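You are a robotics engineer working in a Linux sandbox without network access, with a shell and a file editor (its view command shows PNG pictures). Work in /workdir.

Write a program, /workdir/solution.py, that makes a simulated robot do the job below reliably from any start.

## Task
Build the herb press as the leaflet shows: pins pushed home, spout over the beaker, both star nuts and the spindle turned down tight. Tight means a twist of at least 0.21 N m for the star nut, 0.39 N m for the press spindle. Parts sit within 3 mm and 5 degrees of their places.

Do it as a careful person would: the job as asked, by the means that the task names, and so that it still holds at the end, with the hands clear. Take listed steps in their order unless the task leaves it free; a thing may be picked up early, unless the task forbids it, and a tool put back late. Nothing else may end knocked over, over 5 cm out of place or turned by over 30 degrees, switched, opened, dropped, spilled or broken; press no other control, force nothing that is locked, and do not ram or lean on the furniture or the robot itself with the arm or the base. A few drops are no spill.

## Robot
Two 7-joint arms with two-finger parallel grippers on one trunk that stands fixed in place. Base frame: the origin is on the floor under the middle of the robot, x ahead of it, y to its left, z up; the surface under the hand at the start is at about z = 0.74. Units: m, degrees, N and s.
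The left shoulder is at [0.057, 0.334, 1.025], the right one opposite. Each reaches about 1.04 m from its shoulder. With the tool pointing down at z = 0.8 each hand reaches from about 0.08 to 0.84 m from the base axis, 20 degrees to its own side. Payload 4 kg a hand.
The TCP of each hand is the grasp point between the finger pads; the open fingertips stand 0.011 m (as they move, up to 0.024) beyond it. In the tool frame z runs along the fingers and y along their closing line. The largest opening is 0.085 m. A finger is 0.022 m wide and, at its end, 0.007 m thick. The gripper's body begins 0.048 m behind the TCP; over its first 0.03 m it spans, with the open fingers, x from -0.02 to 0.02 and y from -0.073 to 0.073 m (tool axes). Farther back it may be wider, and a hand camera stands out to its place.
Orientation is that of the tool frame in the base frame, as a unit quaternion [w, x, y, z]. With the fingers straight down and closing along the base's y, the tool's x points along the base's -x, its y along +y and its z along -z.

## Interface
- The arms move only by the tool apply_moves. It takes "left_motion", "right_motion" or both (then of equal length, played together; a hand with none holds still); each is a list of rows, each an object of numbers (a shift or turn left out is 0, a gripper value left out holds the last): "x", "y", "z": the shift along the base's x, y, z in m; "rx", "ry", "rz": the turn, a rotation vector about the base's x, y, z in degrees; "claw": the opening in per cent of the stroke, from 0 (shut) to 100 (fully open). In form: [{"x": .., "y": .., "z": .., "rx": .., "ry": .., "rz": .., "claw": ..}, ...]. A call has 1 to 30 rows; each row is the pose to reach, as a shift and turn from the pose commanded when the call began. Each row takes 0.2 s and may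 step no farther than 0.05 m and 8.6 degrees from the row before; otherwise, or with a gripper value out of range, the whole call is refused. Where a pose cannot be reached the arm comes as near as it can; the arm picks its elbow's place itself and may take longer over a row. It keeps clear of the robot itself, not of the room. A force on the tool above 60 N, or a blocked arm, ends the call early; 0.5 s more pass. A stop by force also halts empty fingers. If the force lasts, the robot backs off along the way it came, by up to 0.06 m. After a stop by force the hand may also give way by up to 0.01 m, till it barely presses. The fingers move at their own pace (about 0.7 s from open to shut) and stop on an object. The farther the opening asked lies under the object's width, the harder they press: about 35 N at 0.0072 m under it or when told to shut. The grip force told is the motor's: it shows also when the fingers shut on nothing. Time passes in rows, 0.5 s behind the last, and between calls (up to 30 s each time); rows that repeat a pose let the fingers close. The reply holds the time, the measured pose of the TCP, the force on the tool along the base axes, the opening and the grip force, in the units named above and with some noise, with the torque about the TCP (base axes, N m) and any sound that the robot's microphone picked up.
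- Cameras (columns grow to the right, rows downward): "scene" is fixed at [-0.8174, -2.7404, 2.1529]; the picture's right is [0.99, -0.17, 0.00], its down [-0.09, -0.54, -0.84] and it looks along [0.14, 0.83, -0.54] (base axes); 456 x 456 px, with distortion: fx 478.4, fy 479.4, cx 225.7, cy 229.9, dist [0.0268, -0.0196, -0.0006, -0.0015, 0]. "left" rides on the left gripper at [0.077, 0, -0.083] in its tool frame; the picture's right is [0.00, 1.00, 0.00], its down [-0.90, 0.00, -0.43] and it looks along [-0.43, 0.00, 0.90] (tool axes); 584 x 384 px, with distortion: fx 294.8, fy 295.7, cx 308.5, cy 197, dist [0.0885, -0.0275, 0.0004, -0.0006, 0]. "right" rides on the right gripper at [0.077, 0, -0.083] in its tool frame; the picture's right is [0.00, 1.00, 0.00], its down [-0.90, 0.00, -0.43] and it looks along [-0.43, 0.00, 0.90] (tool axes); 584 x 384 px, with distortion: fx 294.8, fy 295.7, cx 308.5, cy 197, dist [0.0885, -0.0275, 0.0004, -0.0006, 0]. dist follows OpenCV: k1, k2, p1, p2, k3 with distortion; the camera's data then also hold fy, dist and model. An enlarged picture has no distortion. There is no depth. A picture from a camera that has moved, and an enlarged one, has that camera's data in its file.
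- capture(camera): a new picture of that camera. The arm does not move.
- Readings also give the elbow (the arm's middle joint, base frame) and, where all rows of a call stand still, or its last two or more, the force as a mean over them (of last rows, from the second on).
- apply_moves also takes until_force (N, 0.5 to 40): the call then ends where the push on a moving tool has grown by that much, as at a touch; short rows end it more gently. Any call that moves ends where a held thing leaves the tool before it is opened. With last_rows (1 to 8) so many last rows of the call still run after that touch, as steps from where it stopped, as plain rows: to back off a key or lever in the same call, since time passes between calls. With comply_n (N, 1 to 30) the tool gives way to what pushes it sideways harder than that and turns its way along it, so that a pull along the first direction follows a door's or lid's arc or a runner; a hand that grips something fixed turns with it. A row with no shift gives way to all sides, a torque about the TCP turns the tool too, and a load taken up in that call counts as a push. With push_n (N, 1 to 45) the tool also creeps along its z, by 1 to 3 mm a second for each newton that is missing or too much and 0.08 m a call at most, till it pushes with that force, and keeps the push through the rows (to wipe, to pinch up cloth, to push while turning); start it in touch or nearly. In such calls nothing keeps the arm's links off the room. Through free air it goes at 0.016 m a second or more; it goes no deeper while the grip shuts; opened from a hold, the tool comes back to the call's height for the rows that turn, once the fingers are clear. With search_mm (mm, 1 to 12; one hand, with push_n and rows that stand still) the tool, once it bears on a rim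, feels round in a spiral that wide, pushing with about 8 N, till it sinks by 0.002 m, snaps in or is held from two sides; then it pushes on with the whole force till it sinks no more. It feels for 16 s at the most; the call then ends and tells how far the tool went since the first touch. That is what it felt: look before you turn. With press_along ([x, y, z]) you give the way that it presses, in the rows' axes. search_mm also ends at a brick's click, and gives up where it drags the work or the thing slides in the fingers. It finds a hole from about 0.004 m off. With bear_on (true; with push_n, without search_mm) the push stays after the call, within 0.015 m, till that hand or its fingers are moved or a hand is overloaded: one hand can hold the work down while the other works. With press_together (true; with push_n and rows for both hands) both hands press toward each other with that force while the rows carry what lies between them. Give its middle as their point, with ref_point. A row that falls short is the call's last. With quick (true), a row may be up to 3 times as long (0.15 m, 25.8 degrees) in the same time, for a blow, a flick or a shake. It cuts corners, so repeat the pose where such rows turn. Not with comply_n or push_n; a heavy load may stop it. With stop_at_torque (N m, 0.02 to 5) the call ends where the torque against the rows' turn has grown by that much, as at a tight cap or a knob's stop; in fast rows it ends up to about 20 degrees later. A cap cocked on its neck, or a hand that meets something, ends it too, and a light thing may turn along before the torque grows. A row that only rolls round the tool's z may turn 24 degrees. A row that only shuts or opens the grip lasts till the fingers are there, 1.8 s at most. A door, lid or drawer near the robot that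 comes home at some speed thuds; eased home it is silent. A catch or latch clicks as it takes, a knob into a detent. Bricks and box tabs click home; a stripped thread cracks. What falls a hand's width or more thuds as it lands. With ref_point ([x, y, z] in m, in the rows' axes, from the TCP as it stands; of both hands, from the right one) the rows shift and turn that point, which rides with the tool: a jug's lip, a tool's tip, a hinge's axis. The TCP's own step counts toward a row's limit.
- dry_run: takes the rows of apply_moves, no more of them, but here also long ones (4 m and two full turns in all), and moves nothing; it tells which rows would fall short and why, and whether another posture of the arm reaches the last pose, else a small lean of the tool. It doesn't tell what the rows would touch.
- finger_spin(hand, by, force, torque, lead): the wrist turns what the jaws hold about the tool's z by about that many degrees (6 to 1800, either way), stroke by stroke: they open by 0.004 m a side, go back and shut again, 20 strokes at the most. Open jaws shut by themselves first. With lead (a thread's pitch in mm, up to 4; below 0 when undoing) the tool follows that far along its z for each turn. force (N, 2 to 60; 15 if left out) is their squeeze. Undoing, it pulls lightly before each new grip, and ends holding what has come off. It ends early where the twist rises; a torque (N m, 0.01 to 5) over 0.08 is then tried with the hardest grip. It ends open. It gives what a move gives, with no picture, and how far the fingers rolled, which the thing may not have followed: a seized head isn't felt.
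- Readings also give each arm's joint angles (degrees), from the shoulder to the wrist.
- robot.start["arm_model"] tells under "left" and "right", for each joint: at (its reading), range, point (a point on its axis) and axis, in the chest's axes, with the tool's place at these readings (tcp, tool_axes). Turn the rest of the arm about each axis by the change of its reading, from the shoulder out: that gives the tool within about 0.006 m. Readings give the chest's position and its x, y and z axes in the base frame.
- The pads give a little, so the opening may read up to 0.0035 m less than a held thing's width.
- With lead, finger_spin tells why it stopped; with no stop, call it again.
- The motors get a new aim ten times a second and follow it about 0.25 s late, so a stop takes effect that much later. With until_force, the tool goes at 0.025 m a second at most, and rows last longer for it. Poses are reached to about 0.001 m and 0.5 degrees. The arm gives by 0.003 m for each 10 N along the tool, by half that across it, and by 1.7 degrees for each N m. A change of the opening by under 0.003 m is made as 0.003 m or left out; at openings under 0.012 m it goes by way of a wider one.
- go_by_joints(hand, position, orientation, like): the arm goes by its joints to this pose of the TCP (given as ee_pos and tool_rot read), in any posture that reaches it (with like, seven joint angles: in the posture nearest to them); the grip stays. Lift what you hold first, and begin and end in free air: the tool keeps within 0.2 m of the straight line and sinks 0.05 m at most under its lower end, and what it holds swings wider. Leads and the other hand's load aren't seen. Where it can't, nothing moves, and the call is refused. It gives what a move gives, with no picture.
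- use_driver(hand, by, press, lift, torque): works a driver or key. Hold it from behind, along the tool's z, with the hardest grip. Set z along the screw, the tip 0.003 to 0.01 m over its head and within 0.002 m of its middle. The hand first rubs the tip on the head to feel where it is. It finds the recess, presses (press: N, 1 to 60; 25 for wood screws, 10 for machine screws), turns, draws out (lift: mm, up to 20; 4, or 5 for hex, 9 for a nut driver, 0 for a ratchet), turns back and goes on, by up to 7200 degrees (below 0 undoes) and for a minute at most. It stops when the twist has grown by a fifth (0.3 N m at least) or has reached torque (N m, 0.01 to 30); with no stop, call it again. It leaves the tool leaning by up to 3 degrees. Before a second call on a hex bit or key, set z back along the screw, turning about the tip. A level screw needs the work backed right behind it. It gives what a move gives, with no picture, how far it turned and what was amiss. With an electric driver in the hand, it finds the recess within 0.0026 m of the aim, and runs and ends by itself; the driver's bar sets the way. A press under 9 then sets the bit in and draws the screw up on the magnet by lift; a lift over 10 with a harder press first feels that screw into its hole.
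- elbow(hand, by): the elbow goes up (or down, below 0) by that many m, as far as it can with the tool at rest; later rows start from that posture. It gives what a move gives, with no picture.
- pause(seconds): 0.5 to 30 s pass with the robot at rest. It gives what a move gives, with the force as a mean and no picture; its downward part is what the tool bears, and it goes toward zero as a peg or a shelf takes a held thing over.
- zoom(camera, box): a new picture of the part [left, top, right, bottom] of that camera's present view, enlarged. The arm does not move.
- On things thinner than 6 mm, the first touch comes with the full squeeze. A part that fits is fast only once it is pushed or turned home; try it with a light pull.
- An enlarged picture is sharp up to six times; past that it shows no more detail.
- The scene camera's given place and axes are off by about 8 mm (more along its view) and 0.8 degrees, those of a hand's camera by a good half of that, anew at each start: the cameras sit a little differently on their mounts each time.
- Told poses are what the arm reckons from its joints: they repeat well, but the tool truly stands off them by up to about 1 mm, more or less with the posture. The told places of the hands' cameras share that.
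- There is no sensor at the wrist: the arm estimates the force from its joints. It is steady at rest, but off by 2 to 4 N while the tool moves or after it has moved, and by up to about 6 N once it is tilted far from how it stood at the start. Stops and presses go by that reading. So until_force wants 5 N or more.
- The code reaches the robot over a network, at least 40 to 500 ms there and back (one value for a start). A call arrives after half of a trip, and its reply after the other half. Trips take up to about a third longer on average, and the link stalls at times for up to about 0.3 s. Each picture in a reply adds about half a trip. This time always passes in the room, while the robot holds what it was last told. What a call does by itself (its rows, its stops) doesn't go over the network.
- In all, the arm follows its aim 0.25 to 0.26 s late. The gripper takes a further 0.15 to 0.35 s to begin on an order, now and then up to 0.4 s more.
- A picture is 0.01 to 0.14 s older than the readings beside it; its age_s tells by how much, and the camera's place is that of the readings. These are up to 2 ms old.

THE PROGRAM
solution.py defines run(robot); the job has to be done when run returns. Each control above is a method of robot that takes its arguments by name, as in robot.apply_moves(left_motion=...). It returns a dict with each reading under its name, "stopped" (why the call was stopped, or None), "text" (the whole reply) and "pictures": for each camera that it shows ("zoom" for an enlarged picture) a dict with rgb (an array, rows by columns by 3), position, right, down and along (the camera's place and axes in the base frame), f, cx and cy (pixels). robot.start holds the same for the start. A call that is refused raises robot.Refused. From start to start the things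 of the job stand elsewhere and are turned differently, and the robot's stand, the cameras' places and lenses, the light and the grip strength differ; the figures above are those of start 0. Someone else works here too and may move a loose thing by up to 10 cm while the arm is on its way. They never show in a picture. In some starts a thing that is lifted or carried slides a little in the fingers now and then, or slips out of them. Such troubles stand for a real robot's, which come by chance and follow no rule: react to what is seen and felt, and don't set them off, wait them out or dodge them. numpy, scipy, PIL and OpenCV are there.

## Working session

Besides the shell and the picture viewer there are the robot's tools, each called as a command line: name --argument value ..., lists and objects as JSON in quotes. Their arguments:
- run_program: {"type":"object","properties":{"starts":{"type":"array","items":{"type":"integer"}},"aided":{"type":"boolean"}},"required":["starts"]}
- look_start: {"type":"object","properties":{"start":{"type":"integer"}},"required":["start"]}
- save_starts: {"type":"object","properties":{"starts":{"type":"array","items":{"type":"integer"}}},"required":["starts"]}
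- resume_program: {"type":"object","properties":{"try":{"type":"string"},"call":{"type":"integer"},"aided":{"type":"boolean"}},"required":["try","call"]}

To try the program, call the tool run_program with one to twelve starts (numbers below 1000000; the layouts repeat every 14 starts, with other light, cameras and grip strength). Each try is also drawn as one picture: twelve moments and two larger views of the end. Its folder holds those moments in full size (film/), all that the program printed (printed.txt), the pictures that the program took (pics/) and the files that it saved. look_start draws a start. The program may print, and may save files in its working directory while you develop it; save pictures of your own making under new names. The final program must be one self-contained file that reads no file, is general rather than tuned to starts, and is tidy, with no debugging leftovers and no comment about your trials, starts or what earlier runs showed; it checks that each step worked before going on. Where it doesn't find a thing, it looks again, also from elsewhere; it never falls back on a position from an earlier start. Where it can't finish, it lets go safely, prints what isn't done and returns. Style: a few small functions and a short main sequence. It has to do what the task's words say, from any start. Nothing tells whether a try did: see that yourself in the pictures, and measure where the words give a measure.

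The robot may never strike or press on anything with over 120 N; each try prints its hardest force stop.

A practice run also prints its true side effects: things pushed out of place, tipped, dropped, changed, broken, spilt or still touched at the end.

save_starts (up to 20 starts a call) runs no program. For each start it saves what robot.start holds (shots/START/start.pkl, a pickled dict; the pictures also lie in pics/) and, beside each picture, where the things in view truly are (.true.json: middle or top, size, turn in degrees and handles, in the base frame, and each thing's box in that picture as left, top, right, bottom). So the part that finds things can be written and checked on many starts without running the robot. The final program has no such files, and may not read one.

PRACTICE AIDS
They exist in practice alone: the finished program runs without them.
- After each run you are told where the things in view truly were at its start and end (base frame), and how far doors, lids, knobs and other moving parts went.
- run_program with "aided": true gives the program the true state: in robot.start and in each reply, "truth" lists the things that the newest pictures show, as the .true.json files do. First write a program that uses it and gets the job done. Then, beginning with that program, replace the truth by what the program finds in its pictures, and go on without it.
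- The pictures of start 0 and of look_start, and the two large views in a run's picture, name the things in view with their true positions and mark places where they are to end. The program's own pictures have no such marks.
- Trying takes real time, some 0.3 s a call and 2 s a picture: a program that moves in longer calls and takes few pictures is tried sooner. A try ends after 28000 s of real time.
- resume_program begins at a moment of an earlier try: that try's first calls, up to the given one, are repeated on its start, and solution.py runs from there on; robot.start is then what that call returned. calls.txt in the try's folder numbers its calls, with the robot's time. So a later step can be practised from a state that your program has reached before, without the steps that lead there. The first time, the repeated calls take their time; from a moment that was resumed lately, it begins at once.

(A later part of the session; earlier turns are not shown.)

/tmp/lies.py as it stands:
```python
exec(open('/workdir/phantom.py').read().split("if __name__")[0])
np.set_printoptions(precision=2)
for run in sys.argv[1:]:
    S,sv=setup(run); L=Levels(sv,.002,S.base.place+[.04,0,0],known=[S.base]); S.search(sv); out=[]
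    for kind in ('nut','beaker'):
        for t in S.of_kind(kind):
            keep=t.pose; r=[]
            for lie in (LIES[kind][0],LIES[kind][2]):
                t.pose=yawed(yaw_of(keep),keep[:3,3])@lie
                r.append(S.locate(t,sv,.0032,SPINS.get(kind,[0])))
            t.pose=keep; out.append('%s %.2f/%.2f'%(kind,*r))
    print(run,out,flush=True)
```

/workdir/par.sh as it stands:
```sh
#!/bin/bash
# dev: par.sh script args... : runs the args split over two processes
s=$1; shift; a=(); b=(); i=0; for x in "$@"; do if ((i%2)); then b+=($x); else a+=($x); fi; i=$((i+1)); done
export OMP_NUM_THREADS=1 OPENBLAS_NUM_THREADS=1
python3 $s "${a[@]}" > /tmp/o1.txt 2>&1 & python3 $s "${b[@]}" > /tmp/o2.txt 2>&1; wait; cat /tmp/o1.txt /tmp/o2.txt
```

```bash
cd /workdir && cat src/f_find.py src/g_plan.py
```

```text
# Shares of an outline that a picture bears out, and the reach of a narrow fit.
FAINT, SEEN, LIKELY, SURE, PLAIN, NARROW = 0.33, 0.42, 0.6, 0.7, 0.8, 0.0015
PERCHES = range(20, 190, 10)
Match = namedtuple("Match", "share thing tipped")


def sides_of(kind):
    return (0, 90) if SYMMETRY.get(kind) == 180 else [0]


def lowest(thing):
    return thing.skin()[:, 2].min()


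def tumbles(kind):
    """Poses of a part that is tipped in every way, with its lowest point at height 0."""
    tipped = [Thing(kind, frame(turn=(0, tilt, 0)) @ yawed(spin)) for tilt in range(0, 181, 12) for spin in sides_of(kind)]
    return [frame(-np.r_[part.centre[:2], lowest(part)]) @ part.pose for part in tipped]


def lookalikes(thing):
    """The thing in poses that are easily mistaken for its own: end for end, propped up a little, on another side."""
    centre, across = frame(thing.centre), unit(np.cross(UP, thing.pose[:3, 2])) * 0.4 / thing.radius
    twins = [Thing(thing.kind, centre @ yawed(yaw) @ frame(turn=tip * across) @ inverse(centre) @ thing.pose @ yawed(spin))
             for yaw, tip, spin in product((0, 180), (0, 1, -1), sides_of(thing.kind))]
    return [Thing(thing.kind, frame((lowest(thing) - lowest(twin)) * UP) @ twin.pose) for twin in twins]


def best_of(*matches):
    return max(matches, key=lambda match: match.share)


class Levels:
    """The edges in several pictures that are neither known nor in the earlier pictures, laid on levels over a stretch
    of the table and sorted by direction."""

    def __init__(self, pictures, cell, middle=(0.62, 0), half=(0.36, 0.64), known=(), earlier=()):
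        self.pictures, self.cell, self.maps = pictures, cell, {}
        axes = [np.arange(m - h, m + h, cell) for m, h in zip(middle, half)]
        self.grid = np.stack(np.meshgrid(*axes, indexing="ij"), axis=-1)
        self.views = [picture.open_view(known) for picture in pictures]
        self.news = [picture.changes(old) for picture, old in zip(pictures, earlier)] or [np.ones((2, 2))] * len(pictures)

    def level(self, height):
        if height not in self.maps:
            points = np.dstack([self.grid, np.full(self.grid.shape[:2], TABLE + height)])
            total, seen, changed = 0, 0.01, 0
            for picture, view, new in zip(self.pictures, self.views, self.news):
                pixels = picture.project(points)
                image = cv2.GaussianBlur(sample(picture.lab, pixels), (0, 0), 0.7)
                dx, dy = np.gradient(image, axis=(0, 1))
                cosine, sine, energy = ((a * b).sum(axis=2) for a, b in ((dx + dy, dx - dy), (dx, 2 * dy), (dx, dx)))
                energy += (dy * dy).sum(axis=2)
                shown = sample(view, pixels / 4, cv2.BORDER_CONSTANT)
                fresh = shown * sample(new, pixels)
                total += np.array([cosine, sine]) * fresh / (energy + cv2.blur(energy, (7, 7)) + 2)
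                seen, changed = seen + shown, changed + fresh
            doubled = np.arange(8) * np.pi / 4
            along = -np.tensordot(np.c_[np.cos(doubled), np.sin(doubled)], total / (seen + 1.5) * changed / seen, 1)
            self.maps[height] = np.uint8(np.clip(along, 0, 1) * 255)
        return self.maps[height]

    def peaks(self, kind, lie):
        """The poses at which a thing that lies this way fits the edges best, each with its score."""
        points, ways = Thing(kind, lie).edges(50 * UP, 0.002)
        points, ways = apply(lie, points), ways @ lie[:3, :3].T
        usable = np.flatnonzero((np.hypot(*ways.T[:2]) > 0.3) & (points[:, 2] < (0.23 if kind in GRIPS else 0.1)))
        if not len(usable):
            return []
        chosen = usable[np.linspace(0, len(usable) - 1, 80).astype(int)]
        points, ways = points[chosen], ways[chosen]
        maps = [self.level(round(z / 0.004) * 0.004) for z in points[:, 2]]
        best, yaws = np.zeros(self.grid.shape[:2], np.uint16), np.zeros(self.grid.shape[:2])
        for yaw in np.arange(0, 360, np.degrees(1.5 * self.cell / np.hypot(*points.T[:2]).max())):
            shifts = np.rint(apply(yawed(yaw), points)[:, :2] / self.cell).astype(int) @ [best.shape[1], 1]
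            sorts = np.rint((bearing_of(ways) + yaw) / 22.5).astype(int) % 8
            score = np.zeros_like(best)
            for level, sort, shift in zip(maps, sorts, shifts):
                score += np.roll(level[sort], -shift)
            yaws[score > best] = yaw
            best = np.maximum(best, score)
        peaks = np.argwhere((best == ndimage.maximum_filter(best, 9)) & (best > best.max() / 3))
        return [(best[i, j], yawed(yaws[i, j], (*self.grid[i, j], TABLE)) @ lie) for i, j in peaks]

    def likely_poses(self, kind, lies):
        """The best poses for a thing that lies in one of these ways, the likeliest first."""
        peaks = sorted((peak for lie in lies for peak in self.peaks(kind, lie)), key=lambda peak: peak[0], reverse=True)
        return [pose for _, pose in peaks[:300]]


class Scene:
    """The things on the table. Those that make up the press have their seats on the base."""

    def __init__(self):
        self.base = Thing("base", np.eye(4))
        self.things, self.seats, self.built, self.handled = [self.base], {self.base: np.eye(4)}, [], None
        self.first_pictures, self.first_things = [], []

    def of_kind(self, kind):
        return [thing for thing in self.things if thing.kind == kind]

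    def without(self, *things):
        return [thing for thing in self.things if thing not in things]

    def candidates(self, kind, levels, changes):
        """Sources of poses for such a thing, the usual ones first: the levels to search with the ways to lie there, or
        None with fixed poses. With each: whether the thing may be tipped, and the share that makes it needless."""
        holder, slots = SLOTS.get(kind, (None, ()))
        places = [thing.pose @ slot for thing in self.of_kind(holder) for slot in slots]
        yield None, places + [thing.pose for thing in self.first_things if thing.kind == kind], False, SURE
        if self.first_things and kind in GRIPS:
            yield changes, lies_of(kind), False, PLAIN
            if self.handled and self.handled.kind == kind:
                yield None, [self.handled.pose, self.seat(STEPS[len(self.built)])], True, PLAIN
            for lies, heights, enough in ((tumbles(kind), (0, 10), PLAIN), (lies_of(kind), PERCHES, SURE),
                                          (tumbles(kind), PERCHES, LIKELY)):
                yield changes, [along_z(height) @ lie for height in heights for lie in lies], True, enough
        for lie in lies_of(kind):
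            yield levels, [lie], False, LIKELY if kind in SLOTS else SURE

    def possible(self, thing, in_holder, doubt):
        """Whether a thing can rest so: on the table or on something, and not inside either."""
        alike = self.of_kind(thing.kind)
        gaps = lowest(thing) - TABLE, thing.gap(alike if in_holder else self.things)
        return (-doubt < min(gaps) and (in_holder or min(gaps) < 1.5 * doubt)
                and all(np.linalg.norm(thing.centre - other.centre) > 0.01 for other in alike))

    def locate(self, thing, pictures, reach=0.004, spins=(0,), tipped=False):
        """Slide a loose thing onto its edges; one that may be tipped moves freely. Returns the share that is seen of it."""
        results, start, others = [], thing.pose, self.without(thing)
        least = max(20, *(min(1.5, len(pictures)) * len(Outline(thing, picture, others).points) for picture in pictures))
        spread = [4] * 6 if tipped else (3, 3, 0, 0, 0, 4 * (45 < tilt_of(start) < 135))
        roll = (0, 0, 0, 0, 0, 4 * (thing.kind not in TURNED))
        tries = [[NARROW], [reach]] + [[2 * reach]] * tipped
        for spin in spins:
            thing.pose = start @ yawed(spin)
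            plays = [Play([thing], roll), Play([thing], spread, frame(thing.centre))]
            results.append((*fit([thing], pictures, plays, others, *tries, least=least), thing.pose))
        share, thing.pose = max(results, key=lambda result: result[0])
        return share

    def track(self, part, hand, own, side):
        """Follow a part that may have slid or swung between the fingers; the side view may be a little off."""
        start, view, tool, others = part.pose, side.pose, hand.pose, self.without(part)
        count = sum(len(Outline(part, picture, others).points) for picture in (own, side))
        [still] = fit([part], [own, side], [Play([side], (2, 2, 2, 0, 0, 0))], others, [0.004])
        results, down = [(max(still + 0.1, 0.55), start)], tool[:3, :3] @ unit(tool[2, :3] * [-1, 0, -1]) / 1000
        plays = [Play([part], (3, 0.7, 3, 0.5, 5, 0.5), tool), Play([side], (0, 2, 0, 0, 0, 0), tool)]
        for swing in (0, 12, -12, 24, -24):
            for drop in range(-6, 42, 6):
                restore({side: view, part: frame(drop * down) @ tool @ frame(turn=(0, swing, 0)) @ inverse(tool) @ start})
                if part.gap([hand]) < 0.002:
                    results.append((*fit([part], [own, side], plays, others, [0.004], least=count), part.pose))
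            share, part.pose = max(results, key=lambda result: result[0])
            if share > PLAIN:
                break

    def prospects(self, kind, poses, in_holder):
        """Things at those of the poses that are nearly possible, no more than two at a place and tilt."""
        tries = Counter()
        for thing in (Thing(kind, pose) for pose in poses):
            key = (*np.rint(thing.centre[:2] / 0.04), tilt_of(thing.pose) // 61)
            if len(tries) < 14 and tries.get(key) != 2 and self.possible(thing, in_holder, 0.01):
                tries[key] += 1
                yield thing

    def rate(self, thing, levels, in_holder, tipped):
        """Fit a thing. Returns the share that is seen of it, less for an unusual tilt and 0 if it cannot rest so."""
        share = self.locate(thing, levels.pictures, 1.6 * levels.cell, SPINS.get(thing.kind, [0])[:3], tipped)
        share -= tipped * (0.05 + np.abs(tilt_of(thing.pose) - tilt_of(np.array(lies_of(thing.kind)))).min() / 1800)
        return Match(share * self.possible(thing, in_holder, 0.005), thing, tipped)

    def find(self, kind, levels, changes):
        """The best match for one more thing of this kind, or None."""
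        best = Match(SEEN, None, False)
        for source, poses, tipped, enough in self.candidates(kind, levels, changes):
            if best.share > enough:
                continue
            before = best
            for thing in self.prospects(kind, source.likely_poses(kind, poses) if source else poses, not source):
                best = best_of(best, self.rate(thing, levels, not source, tipped))
                if best.share > max(enough, SURE):
                    break
            while source is changes and max(before.share + 0.02, 0.52) < best.share < PLAIN:
                before = best
                best = best_of(best, *(self.rate(thing, changes, False, True) for thing in lookalikes(best.thing)))
        if best.thing:
            self.locate(best.thing, levels.pictures, 1.6 * levels.cell, SPINS.get(kind, [0]), best.tipped)
        return best.thing

    def search(self, pictures):
        """Keep the loose things that are still in their places; find the others anew, and the one last handled."""
        self.things = [thing for thing in self.things
                       if thing in self.seats or thing is not self.handled and self.locate(thing, pictures) > LIKELY]
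        moved = [thing for thing in self.things if thing.kind == "leaflet"
                 or all(np.abs(thing.pose - old.pose)[:3, 3].max() > 0.003 for old in self.first_things)]
        around = Levels(pictures, 0.002, self.base.place + [0.04, 0, 0], known=self.things)
        changes = Levels(pictures, 0.003, self.base.place + [0.04, 0, 0], known=moved, earlier=self.first_pictures)
        behind = Levels(pictures, 0.005, self.base.place + [0.38, 0, 0], (0.28, 0.5))
        for kind in SHAPES:
            for _ in range(NEEDED[kind] - len(self.of_kind(kind))):
                self.things += filter(None, [self.find(kind, behind if kind == "leaflet" else around, changes)])
        if not self.first_things and len(self.things) == sum(NEEDED.values()):
            self.first_pictures, self.first_things = pictures, [Thing(thing.kind, thing.pose) for thing in self.things]

    def fit_press(self, pictures, plays, loose=(), reach=0.003):
        """Fit the press, and any loose things with it. Returns for each the share of its outline that is seen."""
        level = yawed(yaw_of(self.base.pose), (*self.base.place[:2], TABLE))
        for thing, seat in self.seats.items():
            thing.pose = level @ seat
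        things = [*self.seats, *loose]
        plays = [Play([thing], (0.5, 0.5, 0.3, 0.5, 0.5, 0.5)) for thing in self.built] + plays
        plays.append(Play(self.seats, (5, 5, 0, 0, 0, 2), self.base.pose))
        tries = [[near] * len(self.seats) + [far] * len(loose) for near, far in ((NARROW, reach), (reach, 2 * reach))]
        return dict(zip(things, fit(things, pictures, plays, self.without(*things), *tries)))

    def find_press(self, pictures):
        """Find the base, where it was or elsewhere. Returns the share that is seen of it."""
        results = []
        for self.base.pose in [self.base.pose] + Levels(pictures, 0.005).likely_poses("base", [STANDING])[:2]:
            results.append((self.fit_press(pictures, [], reach=0.01)[self.base], {t: t.pose for t in self.seats}))
        share, poses = max(results, key=lambda result: result[0])
        restore(poses)
        return share

    def seat(self, step):
        """The seat for a step, over the parts that carry it as they now stand."""
        seat = step.seat.copy()
        hosts = [inverse(self.base.pose) @ self.built[index].pose for index in step.hosts if index < len(self.built)]
        tops = [apply(host, (0, 0, seat[2, 3] - host[2, 3]))[:2] for host in hosts]
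        if tops:
            seat[:2, 3] = np.mean(tops, axis=0)
        if len(tops) == 2:
            seat = seat @ yawed(bearing_of(tops[0] - tops[1]) - 90)
        return self.base.pose @ seat

    def task(self, step):
        """The poses that the part of a step may take in its seat, and the height over them to which it is carried."""
        return np.array([self.seat(step) @ yawed(spin) for spin in step.spins]), step.entry + HOVER


Plan = namedtuple("Plan", "cost arm part grip grasp target")
BACK_OFF, LIFT, HOVER, GAP = 70, 45, 12, 12
NO_LOAD = np.zeros((0, 3))
PULLS = ((0, 0), (0.06, 0), (0.12, 0), (0.2, 0), (0, 0.08), (0.06, 0.15), (-0.08, 0))


@lru_cache(None)
def hand_skin(opening):
    """Points on the fingers, and on the rest of the hand."""
    solids = gripper(round(min(opening, 85)))
    return np.vstack([s.skin(0.005) for s in solids[:8]]), np.vstack([s.skin(0.009) for s in solids[8:]])


def room(pose, opening, things, load=NO_LOAD):
    """How far a hand at this pose, with its load, stays from the things; its body wants 3 mm more."""
    fingers, body = (apply(pose, points) for points in hand_skin(opening))
    tips = np.vstack([fingers, apply(pose, load)])
    if min(tips[:, 2].min(), body[:, 2].min() - 0.003) < TABLE + 0.0012:
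        return -1
    low, high = np.minimum(tips.min(axis=0), body.min(axis=0)) - 0.02, np.maximum(tips.max(axis=0), body.max(axis=0)) + 0.02
    near = [t for t in things if np.linalg.norm(t.centre - np.clip(t.centre, low, high)) < t.radius]
    return min([0.017] + [min(t.distance(tips), t.distance(body) - 0.003) for t in near])


@lru_cache(None)
def grasps(kind, skews):
    """The ways to hold a part: each grip with the tool's pose on the part, and a cost for holding it less deep."""
    ways = [(grip, yawed(bearing) @ posed(grip.point, (grip.skew + skew, lean, 0)) @ yawed(flip) @ DOWN
             @ along_z(grip.depth - less - fingertip(grip.width)), grip.cost + 0.2 * less + abs(skew))
            for grip in GRIPS[kind] for bearing, flip, less, skew in product(grip.bearings, (0, 180), (0, 2, 4), skews)
            for lean in sorted({s * lean for s in SIDES for lean in grip.leans}) if less < grip.depth]
    grips, poses, costs = zip(*ways)
    return grips, np.array(poses), np.array(costs)


def effort(arm, poses, grasp_poses, raised):
    """The cost of each grasp on a part at each pose, if the hand must also get away from there, with and without it."""
    at = poses[:, None] @ grasp_poses
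    tilt, costs = 180 - tilt_of(at), np.full(at.shape[:2], np.inf)
    i, j = np.nonzero(tilt < 67)
    strains = [arm.strain(p) for p in (at[i, j], raised[i] @ grasp_poses[j], at[i, j] @ along_z(-BACK_OFF))]
    costs[i, j] = np.max(strains, axis=0) + (tilt[i, j] / 20) ** 2
    return costs


def repeats(arm, poses):
    """How often the arm has already tried to grip at about each of these tool poses."""
    return sum((np.abs(poses - tried) * [1, 1, 1, 15]).max(axis=(1, 2)) < 0.35 for tried in arm.tried)


def choose(arms, part, targets, entry, things, skews=(0,)):
    """The easiest way to take the part and bring it to one of the target poses, or None."""
    grips, poses, costs = grasps(part.kind, skews)
    targets, others, known = np.reshape(targets, (-1, 4, 4)), [t for t in things if t is not part], {}

    def crowding(pose, grasp, width, lifted):
        key = (np.round(pose @ grasp, 3) + 0.0).tobytes(), width
        if key not in known:
            around = [*others, Thing(part.kind, pose)]
            checks = [(pose @ grasp @ along_z(-back), width + GAP, around) for back in (0, BACK_OFF, 20, 45)]
            least = np.inf
            for check in checks + [(pose @ grasp, width, others), (lifted @ grasp, width, others)]:
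                least = min(least, room(*check)) if least > 0.001 else 0
            known[key] = 8 * max(0, 1 - least / 0.01) ** 2 if least > 0.001 else np.inf
        return known[key]

    def feasible():
        """Plans without a collision at either end, the cheapest first."""
        waiting = []
        for index in np.argsort(totals, axis=None)[:np.isfinite(totals).sum()]:
            a, t, g = np.unravel_index(index, totals.shape)
            while waiting and waiting[0].cost <= totals[a, t, g]:
                yield waiting.pop(0)
            total = totals[a, t, g] + crowding(part.pose, poses[g], grips[g].width, lifted)
            if total < np.inf:
                total += crowding(targets[t], poses[g], grips[g].width, entries[t])
            if total < np.inf:
                insort(waiting, Plan(total, arms[a], part, grips[g], poses[g], targets[t]), key=lambda plan: plan.cost)
        yield from waiting

    def has_route(plan):
        ends = [plan.arm.state_for(pose @ plan.grasp) for pose in (lifted, plan.target @ along_z(entry))]
        load = apply(inverse(part.pose @ plan.grasp), part.skin())
        return route(plan.arm, *ends, [plan.grip.width], others, load) is not None

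    lifted, entries = along_z(LIFT) @ part.pose, targets @ along_z(entry)
    totals = np.array([costs + effort(arm, part.pose[None], poses, lifted[None]) + effort(arm, targets, poses, entries)
                       + 4 * repeats(arm, part.pose @ poses) for arm in arms])
    return next(filter(has_route, islice(feasible(), 25)), None)


def route(arm, start, goal, openings, things, load):
    """Two states by way of which the hand gets to the goal clear of the things, even if its load sags, or None.
    Between these two the fingers go from the first opening to the last."""
    known = {}

    def free(a, b, margin, widths):
        key = a.tobytes(), b.tobytes()
        if key not in known:
            poses = [tool_pose(state) for state in between(a, b, np.clip(2 * margin, 0.006, 0.015))]
            known[key] = (np.isfinite(arm.strain(np.array(poses), 0.06)).all()
                          and all(room(p, w, things, load) > margin for p in poses[::4] + poses for w in set(widths)))
        return known[key]

    def margin_at(state, width):
        gap = room(tool_pose(state), width, things, load)
        return min(gap - min(0.3 * abs(gap) + 0.0005, 0.0025), 0.015), [width]

    def via(state, height, pull):
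        return np.r_[state[0] - pull[0], state[1] + arm.side * pull[1], max(state[2], height), state[3:]]

    leaving, arriving = margin_at(start, openings[0]), margin_at(goal, openings[-1])
    heights = np.arange(max(0 if len(load) else 0.92, min(start[2], goal[2])), 1.15, 0.03)
    ways = [np.array([start, via(start, height, out), via(goal, height, back), goal])
            for height, out, back in product(heights, PULLS, PULLS)]
    ways.sort(key=lambda way: np.linalg.norm(np.diff(way[:, :3], axis=0), axis=1).sum())
    sag = np.r_[0.02 * UP, 0, 0, 0] * bool(len(load))
    return next((way[1:3] for way in ways if free(*way[2:], *arriving) and free(*way[:2], *leaving)
                 and free(*way[1:3], 0.015, openings) and free(*way[1:3] - sag, 0.004, openings)), None)


def free_spots(part, lie, things):
    """Poses beside the first of the things, the base, at which the part has room all round if it lies this way."""
    shape, others = Thing(part.kind, lie), [thing for thing in things if thing is not part]
    skin, to_origin = shape.skin(0.012), frame(shape.centre * [-1, -1, 0])
    moves = [yawed(yaw, things[0].place + [x, y, 0]) @ to_origin
             for x, y, yaw in product(np.arange(-0.19, 0.1, 0.05), np.arange(-0.48, 0.5, 0.06), range(0, 360, 30))]
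    spots = [move @ lie for move in moves if all(t.distance(apply(move, skin), 0.03) > 0.025 for t in others)]
    return np.reshape(spots, (-1, 4, 4))


def choose_detour(arm, part, targets, entry, now, later):
    """A plan that lays the part down where it can be taken well when things stand as they will later, or None."""
    (_, poses, costs), others = grasps(part.kind, (0,)), [thing for thing in later if thing is not part]
    twins = np.array([yawed(spin) for spin in range(0, 360, SYMMETRY.get(part.kind, 60))])
    first = costs + effort(arm, part.pose @ twins, poses, along_z(LIFT) @ part.pose @ twins).min(axis=0)
    last = costs + effort(arm, targets, poses, targets @ along_z(entry)).min(axis=0)
    for lie in lies_of(part.kind)[:2]:
        spots = free_spots(part, lie, now + later)
        there = effort(arm, spots, poses, along_z(LIFT) @ spots)
        totals = np.minimum((first + there).min(axis=1), 50) + (there + last).min(axis=1)
        best = spots[np.argsort(totals)[:30]]
        good = (spot for spot in best if choose([arm], Thing(part.kind, spot), targets, entry, others))
        if plan := choose([arm], part, [spot @ twins for spot in islice(good, 8)], 0, now, (0, 5, -5, 10, -10, 15, -15)):
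            return plan
    return None


def cheapest(plans):
    return min(filter(None, plans), key=lambda plan: plan.cost, default=None)
```

```bash
cd /workdir && cat src/h_job.py src/i_turn.py
```

```text
class Job:
    """The two arms at work: one takes and fits a part while the other watches the press from the side."""

    def __init__(self, robot):
        self.arms, self.scene = [Arm(robot, "left", 1), Arm(robot, "right", -1)], Scene()
        self.troubles, self.calibrated = (Failed, robot.Refused), False

    def other(self, arm):
        return self.arms[arm is self.arms[0]]

    def approach(self, arm, goal, opening=None):
        """Take the hand, with what it holds, by a free way to where it can go straight to the goal."""
        things = [*self.scene.without(arm.load), self.other(arm).hand]
        load = apply(inverse(arm.pose), arm.load.skin()) if arm.load else NO_LOAD
        way = route(arm, arm.state, goal, [round(arm.opening), opening or round(arm.opening)], things, load)
        if way is None:
            raise Failed(f"there is no free way for the {arm.name} hand")
        arm.travel(way[0], step=0.012)
        arm.cruise(way[1], opening)

    def bring(self, arm, goal, opening):
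        self.approach(arm, goal, opening)
        if arm.feel(tool_pose(goal), 0.005, 15):
            raise Failed(f"the {arm.name} hand met something on its way")

    def carry(self, arm, pose):
        """Bring the load to a pose; the way is planned anew when it has slid in the fingers or touched something."""
        for _ in range(4):
            self.approach(arm, arm.state_for(pose @ arm.grasp))
            if not (self.follow(arm) or arm.feel(pose @ arm.grasp, 0.005, 12)):
                return
        raise Failed(f"the {arm.load.kind} cannot be brought to its place")

    def park(self, arm):
        """Bring the hand to the side of the press, out of the other's way and with the press in view."""
        point = self.scene.base.place + 0.11 * UP
        goal = arm.facing(point, 0.47, 290 - arm.side * bearing_of(point - arm.shoulder), 25, -70 * arm.side, 35)
        if np.abs(goal - arm.state)[:3].max() > 0.015:
            self.bring(arm, goal, 85)
            arm.settle_elbow()

    def retire(self, arm):
        """Bring the hand high up on its own side; if no way is known, it first goes straight up as far as it can."""
        home = np.array([0.45, 0.42 * arm.side, 1.1, 0, 0, 180 * arm.side])
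        try:
            self.bring(arm, home, 85)
        except Failed:
            with suppress(Failed):
                arm.travel(np.r_[arm.state[:2], 1.1, arm.state[3:]], step=0.012)
            arm.cruise(home, 85)
        arm.settle_elbow()

    def survey(self, shift):
        """Go over the table with both cameras and find the base. Returns the pictures."""
        pictures = []
        for arm in sorted(self.arms, key=lambda arm: arm.side * arm.state[1], reverse=True):
            self.retire(arm)
        for arm in self.arms:
            for x, y in ((0.38, 0.22), (0.47, 0.07), (0.68, 0.1), (0.68, 0.42), (0.38, 0.48), (0.47, 0.36)):
                arm.cruise(np.array([x - shift, arm.side * (y + shift), 1.1, 0, -25, 180 * arm.side]))
                pictures.append(arm.look(screens=[self.other(arm).hand]))
        if self.scene.find_press(pictures) < SEEN / 2:
            raise Failed("the base is not seen")
        for arm in self.arms:
            arm.middle = self.scene.base.place[1]
        return pictures

    def calibrate(self, pictures):
        """Learn how the cameras sit on the hands, from views of the base with the hands turned this way and that."""
        point = self.scene.base.place + [-0.03, 0, 0.02]
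        for arm in self.arms:
            home, views = arm.state, []
            for roll, lean in ((70, 25), (180, 35), (180, 15), (280, 25)):
                arm.cruise(arm.facing(point, 0.36, roll, lean))
                views.append(arm.look(point, 0.28, [self.other(arm).hand]))
            arm.cruise(home)
            views += [picture for picture in pictures if picture.arm is arm]
            for reach in (0.012, 0.004, 0.002):
                share = self.scene.fit_press(views, [Play(views, (5, 5, 5, 0.7, 0.7, 0.7))], reach=reach)[self.scene.base]
            if share < SEEN:
                raise Failed("the base is not seen")
            arm.mount = inverse(views[0].tool) @ views[0].pose
        self.calibrated = True

    def take_stock(self, shift):
        """Find out afresh where everything is, from viewpoints shifted by so much."""
        pictures = self.survey(shift)
        if not self.calibrated:
            self.calibrate(pictures)
        for arm in self.arms:
            arm.settle_elbow()
        self.scene.search(pictures)

    def confirm(self, arm, part):
        """Look at a loose part and bring its pose up to date."""
        picture = arm.look(part.centre, min(np.ptp(part.skin(), axis=0).max() + 0.06, 0.2), [self.other(arm).hand])
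        if self.scene.locate(part, [picture]) < FAINT:
            raise Failed(f"the {part.kind} is not where it was")

    def follow(self, arm):
        """Look how the load sits in the fingers. Returns whether it has slid."""
        part, watcher = arm.load, self.other(arm)
        own, side = arm.look(screens=[watcher.hand]), watcher.look(part.centre, 2 * part.radius + 0.08, [arm.hand])
        before = part.skin()
        self.scene.track(part, arm.hand, own, side)
        arm.grasp = inverse(part.pose) @ arm.pose
        return np.linalg.norm(part.skin() - before, axis=1).mean() > 0.004

    def observe(self, arm, part, spread, axes=None):
        """Look at the part and the press with both cameras; the part may be off by the spread."""
        point, watcher = part.place + 0.01 * UP, self.other(arm)
        own, side = arm.look(point, 0.17, [watcher.hand]), watcher.look(point, 0.2, [arm.hand])
        plays = [Play([part], spread, axes), Play([side], (1, 1, 1, 0.15, 0.15, 0.15)),
                 Play([own, part] if arm.load else [own], (0.6, 0.6, 0.6, 0.12, 0.12, 0.12), arm.pose)]
        shares = self.scene.fit_press([own, side], plays, [part] * (part not in self.scene.seats), 0.004)
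        if arm.load and shares[part] < LIKELY and self.follow(arm):
            return self.observe(arm, part, spread, axes)
        if min(shares[part], max(shares[thing] for thing in self.scene.seats)) < SEEN:
            raise Failed(f"the {part.kind} or the press is not where it should be")
        error = own.tool @ arm.mount @ inverse(own.pose)
        for thing in shares:
            thing.pose = error @ thing.pose
        if arm.load:
            arm.grasp = inverse(part.pose) @ arm.pose

    def take(self, plan, way=UP, lift=LIFT / 1000):
        """Grip the part and draw it out by so much, also if it slides in the fingers."""
        arm, part, grip = plan.arm, plan.part, plan.grip
        arm.tried.append(part.pose @ plan.grasp)
        self.scene.handled = part
        self.park(self.other(arm))
        self.bring(arm, arm.state_for(part.pose @ plan.grasp @ along_z(-BACK_OFF)), grip.width + GAP)
        for back in (30, 0):
            self.confirm(arm, part)
            if arm.feel(part.pose @ plan.grasp @ along_z(-back), 0.004, 10):
                raise Failed(f"the hand met something on its way to the {part.kind}")
        arm.grip(grip.squeeze)
        if not -3.5 < arm.opening - grip.width < 4.5:
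            raise Failed(f"the fingers missed the {part.kind}")
        self.confirm(arm, part)
        arm.hold(part, grip.squeeze)
        level = (part.skin() @ way).min() + lift
        for _ in range(4):
            stuck = arm.feel(frame((level - (part.skin() @ way).min()) * way) @ arm.pose, 0.005, 15)
            if not (self.follow(arm) or stuck):
                return
        raise Failed(f"the {part.kind} does not come free")

    def let_go(self, arm):
        arm.load = None
        arm.grip(arm.opening + GAP)
        arm.feel(arm.pose @ along_z(-20), 0.005, 12)
        arm.travel(tool_state(arm.pose @ along_z(20 - BACK_OFF), arm.state[5]), step=0.01)

    def lay_down(self, arm, target):
        self.carry(arm, along_z(LIFT) @ target)
        arm.feel(along_z(-4) @ target @ arm.grasp)
        if arm.load.place[2] > target[2, 3] + 0.02:
            arm.press(-UP, 8, search_mm=3)
        self.let_go(arm)

    def align(self, arm, step, spin, height):
        """Bring the load to this height in front of its seat, by sight. Returns the seat."""
        for _ in range(4):
            self.observe(arm, arm.load, (3, 0.3, 3, 0.5, 5, 0.5), arm.pose)
            target = self.scene.seat(step) @ spin
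            miss = inverse(target @ along_z(height)) @ arm.load.pose
            arm.feel(target @ along_z(height) @ arm.grasp, 0.004, 12)
            if np.linalg.norm(miss[:3, 3] * [1, 1, 0.3]) < 0.0015 and tilt_of(miss) < 1.2:
                break
        return target

    def insert(self, arm, step, target):
        """Feel the load into its seat. Returns whether it got there."""
        def height():
            return apply(inverse(target), arm.load.place)[2] * 1000

        doubt = max(3, step.entry / 5)
        arm.feel(target @ along_z(-doubt - 1) @ arm.grasp)
        if height() > (35 if step.kind == "pin" else doubt):
            arm.press(-target[:3, 2], 8, search_mm=3)
        before = 36
        while step.kind == "pin" and height() < before - 1:
            before = height()
            arm.press(-target[:3, 2], 16)
        return abs(height()) < doubt

    def detour(self, part, step, now, later):
        return cheapest(choose_detour(arm, part, *self.scene.task(step), now, later) for arm in self.arms)

    def relocate(self, plan):
        self.take(plan)
        self.lay_down(plan.arm, plan.target)
        plan.part.pose = plan.target
        self.confirm(plan.arm, plan.part)

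    def prepare(self):
        """Go through the steps in thought, and move now what would be hard to get at once the press has risen."""
        later = list(self.scene.things)
        if missing := NEEDED - Counter(thing.kind for thing in later):
            raise Failed("not seen: " + ", ".join(missing))
        for step in STEPS:
            parts = [part for part in self.scene.of_kind(step.kind) if part in later]
            plan = cheapest(choose(self.arms, part, *self.scene.task(step), later) for part in parts)
            if not plan and step.kind not in SLOTS:
                early, late = (self.detour(parts[0], step, now, later) for now in (self.scene.things, later))
                if early and (not late or early.cost < late.cost - 1):
                    self.relocate(early)
            later[later.index(plan.part if plan else parts[0])] = Thing(step.kind, self.scene.seat(step))

    def plan(self, step):
        """The best way to bring a part for this step to its seat; a part that lies badly is laid down anew first."""
        things = self.scene.things
        parts = [part for part in self.scene.of_kind(step.kind) if part not in self.scene.seats]
        if not parts:
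            raise Failed(f"no loose {step.kind} is seen")
        for last_try in (False, True):
            if plan := cheapest(choose(self.arms, part, *self.scene.task(step), things) for part in parts):
                return plan
            if not last_try and (plan := cheapest(self.detour(part, step, things, things) for part in parts)):
                self.relocate(plan)
        self.scene.handled = parts[-1]
        raise Failed(f"no hand can take the {step.kind} as it lies")

    def mount(self, step):
        """Take the part for a step, put it into its seat and see that it sits there."""
        plan = self.plan(step)
        arm, part, spin = plan.arm, plan.part, inverse(self.scene.seat(step)) @ plan.target
        off = apply(inverse(plan.target), part.place)
        if np.hypot(*off[:2]) < 0.012 and -0.02 < off[2] < step.entry / 1000:
            self.take(plan, plan.target[:3, 2], step.entry / 1000 - off[2])
        else:
            self.take(plan)
        self.carry(arm, plan.target @ along_z(step.entry + HOVER))
        for height in step.entry + HOVER + np.array([0, 8, -6, 4]):
            target = self.align(arm, step, spin, height)
            if self.insert(arm, step, target):
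                break
            arm.feel(target @ along_z(step.entry + HOVER) @ arm.grasp, 0.004, 15)
        else:
            raise Failed(f"the {step.kind} does not go into its seat")
        self.let_go(arm)
        self.observe(arm, part, (2, 2, 2, 2, 2, 5))
        miss = inverse(self.scene.seat(step)) @ part.pose
        if np.linalg.norm(miss[:3, 3]) > 0.003 or tilt_of(miss) > 5:
            raise Failed(f"the {step.kind} does not sit in its seat")
        self.scene.seats[part] = inverse(self.scene.base.pose) @ part.pose
        self.scene.built.append(part)

    def clear(self):
        """After trouble: put back what a hand holds, open the fingers and draw the hands back."""
        for arm in self.arms:
            with suppress(*self.troubles):
                if arm.load:
                    self.lay_down(arm, arm.origin)
            with suppress(*self.troubles):
                if arm.load:
                    arm.feel(frame((TABLE - lowest(arm.load)) * UP) @ arm.pose, 0.004)
                if arm.load or room(arm.pose, round(arm.opening), self.scene.things) < 0.01:
                    self.let_go(arm)


class Turning:
    """A hand that turns a nut or the spindle down, stroke by stroke, leaning no more than its reach asks."""

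    def __init__(self, arm, part, lean):
        self.arm, self.part, self.lean, self.drive = arm, part, lean, DRIVES[part.kind]
        self.heading, self.width = bearing_of(part.place - arm.shoulder), self.drive.opening
        self.end = self.heading + (150 if self.drive.lift else 180) * arm.side - self.drive.stroke / 2

    def pose(self, yaw, lift=0):
        """The tool's pose at this yaw; where the fingers grip the part, their lean goes round with it."""
        drive, heading = self.drive, self.heading if self.drive.lift else yaw - 180
        return (yawed(heading, self.part.place + (drive.height + lift) / 1000 * UP) @ frame(turn=(0, -self.lean, 0))
                @ yawed(yaw - heading) @ DOWN @ along_z(drive.depth - fingertip(drive.squeeze or 29)))

    def states(self, first, last, step=8, lift=0):
        yaws = np.linspace(first, last, int(abs(last - first) / step) + 2)
        return [tool_state(self.pose(yaw, lift), yaw) for yaw in yaws]

    def cost(self):
        poses = [self.pose(self.end + turn, lift) for turn in range(0, self.drive.stroke, 15) for lift in (0, 40)]
        return self.arm.strain(np.array(poses)).max() + (self.lean / 12) ** 2

    def start(self):
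        latest = self.end + self.drive.stroke + 5
        return latest - (latest - yaw_of(self.part.pose) - self.drive.phase) % self.drive.period

    def wedged(self):
        """Whether the part resists so much that its corners force the gripping fingers apart."""
        return not self.drive.lift and self.arm.opening > self.width + 1.2

    def wring(self):
        """Turn on in small steps while the part resists. Returns whether the twist grows as at a tight thread."""
        arm, twists = self.arm, [0]
        while arm.state[5] > self.end - 16 and (len(twists) < 12 or len(twists) < 60 and np.mean(twists[-6:]) > 0.22):
            yaw = arm.state[5] - 0.8
            arm.go(*[tool_state(self.pose(yaw), yaw)] * 3)
            twists.append(arm.moment[2])
            if min(twists[-1], max(twists[-2], twists[-1] - 0.3)) > self.drive.twist or self.wedged():
                return True
        return False

    def stroke(self, floor):
        """One stroke, slow near the floor of the thread. Returns whether the part is tight."""
        arm, part, drive, tight = self.arm, self.part, self.drive, False
        if not drive.lift:
            arm.grip(drive.squeeze)
            self.width = arm.opening
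        while not tight and (yaw := arm.state[5]) > self.end + 2:
            step = 2 if part.place[2] < floor + 0.002 else 7
            states = self.states(yaw, max(yaw - 18 * step, self.end), step)[1:]
            if arm.go(*states, turn=8.5, stop_at_torque=drive.stop) or arm.moment[2] > drive.stop or self.wedged():
                tight = self.wring()
            part.pose = frame(-drive.pitch / 1000 * UP * (yaw - arm.state[5]) / 360) @ part.pose
        part.pose = yawed(arm.state[5] + drive.slack - drive.phase, np.r_[part.place[:2], max(part.place[2], floor)])
        return tight

    def free(self):
        """Take the fingers off the part."""
        yaw = self.arm.state[5] + (self.drive.slack or 3)
        self.arm.travel(*self.states(self.arm.state[5], yaw)[1:])
        self.arm.grip(self.drive.opening)
        self.arm.travel(tool_state(self.pose(yaw, self.drive.lift), yaw), step=0.012)

    def engage(self):
        """Roll back for a new stroke and set the fingers on the part."""
        self.arm.travel(*self.states(self.arm.state[5], self.start(), 7, self.drive.lift)[1:])
        if self.arm.feel(self.pose(self.start()), 0.005, 10):
            raise Failed(f"the fingers do not get round the {self.part.kind}")


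def tighten(job, step):
    scene, part = job.scene, job.scene.built[-1]
    turning = min((Turning(arm, part, lean) for arm in job.arms for lean in (0, 6, 12, 18, 25)), key=Turning.cost)
    arm, drive = turning.arm, turning.drive
    job.park(job.other(arm))
    job.bring(arm, tool_state(turning.pose(turning.start(), 40), turning.start()), drive.opening)
    job.observe(arm, part, (1, 1, 1, 1, 1, 5))
    seat, slack = scene.seat(step)[:3, 3], (0.001, 0.001, 0.02)
    part.pose = yawed(yaw_of(part.pose), np.clip(part.place, seat - slack, seat + slack))
    floor = seat[2] - step.thread / 1000
    for _ in range(int((step.thread / drive.pitch + 3) * 360 / (drive.stroke - drive.slack))):
        turning.engage()
        tight = turning.stroke(floor)
        scene.seats[part] = inverse(scene.base.pose) @ part.pose
        turning.free()
        if tight:
            break
    arm.travel(tool_state(turning.pose(arm.state[5], 40), arm.state[5]), step=0.01)
    job.observe(arm, part, (1, 1, 4, 1, 1, 5))
    scene.seats[part] = inverse(scene.base.pose) @ part.pose
    if not tight or part.place[2] > floor + 0.002:
        raise Failed(f"the {part.kind} is not turned down tight")


def persist(job, action, *arguments):
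    """Try an action; after trouble, clear the hands, look over the table again and try anew. Returns whether it worked."""
    for attempt, shift in enumerate((0, 0, 0.02, -0.02, 0.04, 0, -0.04)):
        try:
            if attempt or not job.calibrated:
                job.take_stock(shift)
            action(job, *arguments)
            return True
        except job.troubles as trouble:
            print(f"Trouble: {trouble}.")
            job.clear()
    return False


def run(robot):
    job = Job(robot)
    persist(job, Job.prepare)
    for number, step in enumerate(STEPS):
        if not (persist(job, Job.mount, step) and (not step.thread or persist(job, tighten, step))):
            print("Not done:", ", ".join(left.kind for left in STEPS[number:]))
            break
    else:
        print("The press is built; the nuts and the spindle are tight.")
    for arm in job.arms:
        with suppress(*job.troubles):
            job.park(arm)
```

```bash
cd /workdir && nproc && timeout 570 ./par.sh lies.py pin:0:8 pin:8:8 upright:0:6 upright:6:6 beaker:0:6 beaker:6:6
```

```text
2
pin:0 L11 lie0 [ 493 -363] az-67 gap20 ok [] [] 1s
pin:1 L6 lie0 [ 502 -277] az-162 gap20 ok [] [] 1s
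pin:2 L11 lie0 [ 441 -510] az-143 gap17 ok [] [] 0s
pin:3 L11 lie0 [ 356 -337] az-95 gap20 ok [] [] 0s
pin:4 L10 lie0 [ 550 -276] az-46 gap16 ok [] [] 1s
pin:5 L9 lie0 [ 522 -168] az156 gap20 ok [] [] 1s
pin:6 L6 lie0 [ 552 -250] az18 gap20 ok [] [] 1s
pin:7 L13 lie0 [ 637 -149] az108 gap17 ok [] [] 1s
upright:0 L11 lie1 [718 214] az107 gap4 ok [11] [] 13s
upright:1 L6 lie1 [601 191] az-89 gap4 FAILED no hand can take the upright as it lies [] [] 16s
upright:2 L11 lie0 [602 379] az-33 gap14 ok [] [] 1s
upright:3 L11 lie0 [698 238] az106 gap11 ok [] [] 1s
upright:4 L10 lie2 [832 292] az0 gap20 ok [] [] 1s
upright:5 L9 lie2 [548 215] az0 gap6 ok [] [] 2s
beaker:0 L11 lie1 [ 503 -231] az-67 gap15 ok [] [] 1s
beaker:1 L6 lie1 [ 481 -172] az118 gap13 ok [] [] 1s
beaker:2 L11 lie0 [ 519 -223] az0 gap17 ok [] [] 3s
beaker:3 L11 lie0 [ 485 -275] az0 gap18 ok [] [] 3s
beaker:4 L10 lie1 [ 630 -276] az-64 gap12 ok [] [] 1s
beaker:5 L9 lie1 [ 641 -113] az-115 gap14 ok [] [] 2s
pin:8 L10 lie0 [ 567 -138] az-46 gap20 ok [] [] 1s
pin:9 L5 lie0 [ 612 -210] az-27 gap14 ok [] ['x HIT'] 1s
pin:10 L10 lie0 [ 568 -259] az52 gap20 ok [] [] 1s
pin:11 L1 lie0 [ 556 -206] az53 gap4 ok [] [] 1s
pin:12 L8 lie0 [ 528 -219] az146 gap20 ok [] [] 1s
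pin:13 L12 lie0 [ 380 -206] az-99 gap20 ok [] [] 0s
pin:14 L2 lie0 [ 516 -392] az-129 gap20 ok [] [] 1s
pin:15 L13 lie0 [ 564 -165] az-154 gap20 ok [] [] 1s
upright:6 L6 lie1 [495 213] az-117 gap5 ok [] [] 1s
upright:7 L13 lie1 [573 252] az-133 gap11 ok [] [] 1s
upright:8 L10 lie0 [853 202] az32 gap20 ok [19] [] 8s
upright:9 L5 lie2 [572 243] az0 gap13 ok [] [] 1s
upright:10 L10 lie2 [674 197] az0 gap4 ok [] [] 1s
upright:11 L1 lie0 [540 311] az57 gap20 ok [] [] 1s
beaker:6 L6 lie1 [ 416 -271] az98 gap20 ok [] [] 1s
beaker:7 L13 lie1 [ 601 -127] az108 gap20 ok [] [] 1s
beaker:8 L10 lie0 [ 553 -257] az0 gap20 ok [] [] 3s
beaker:9 L5 lie1 [414  45] az-42 gap20 ok [] [] 1s
beaker:10 L10 lie1 [ 656 -272] az94 gap13 ok [] [] 1s
beaker:11 L1 lie0 [439 -49] az0 gap20 ok [] [] 3s
```

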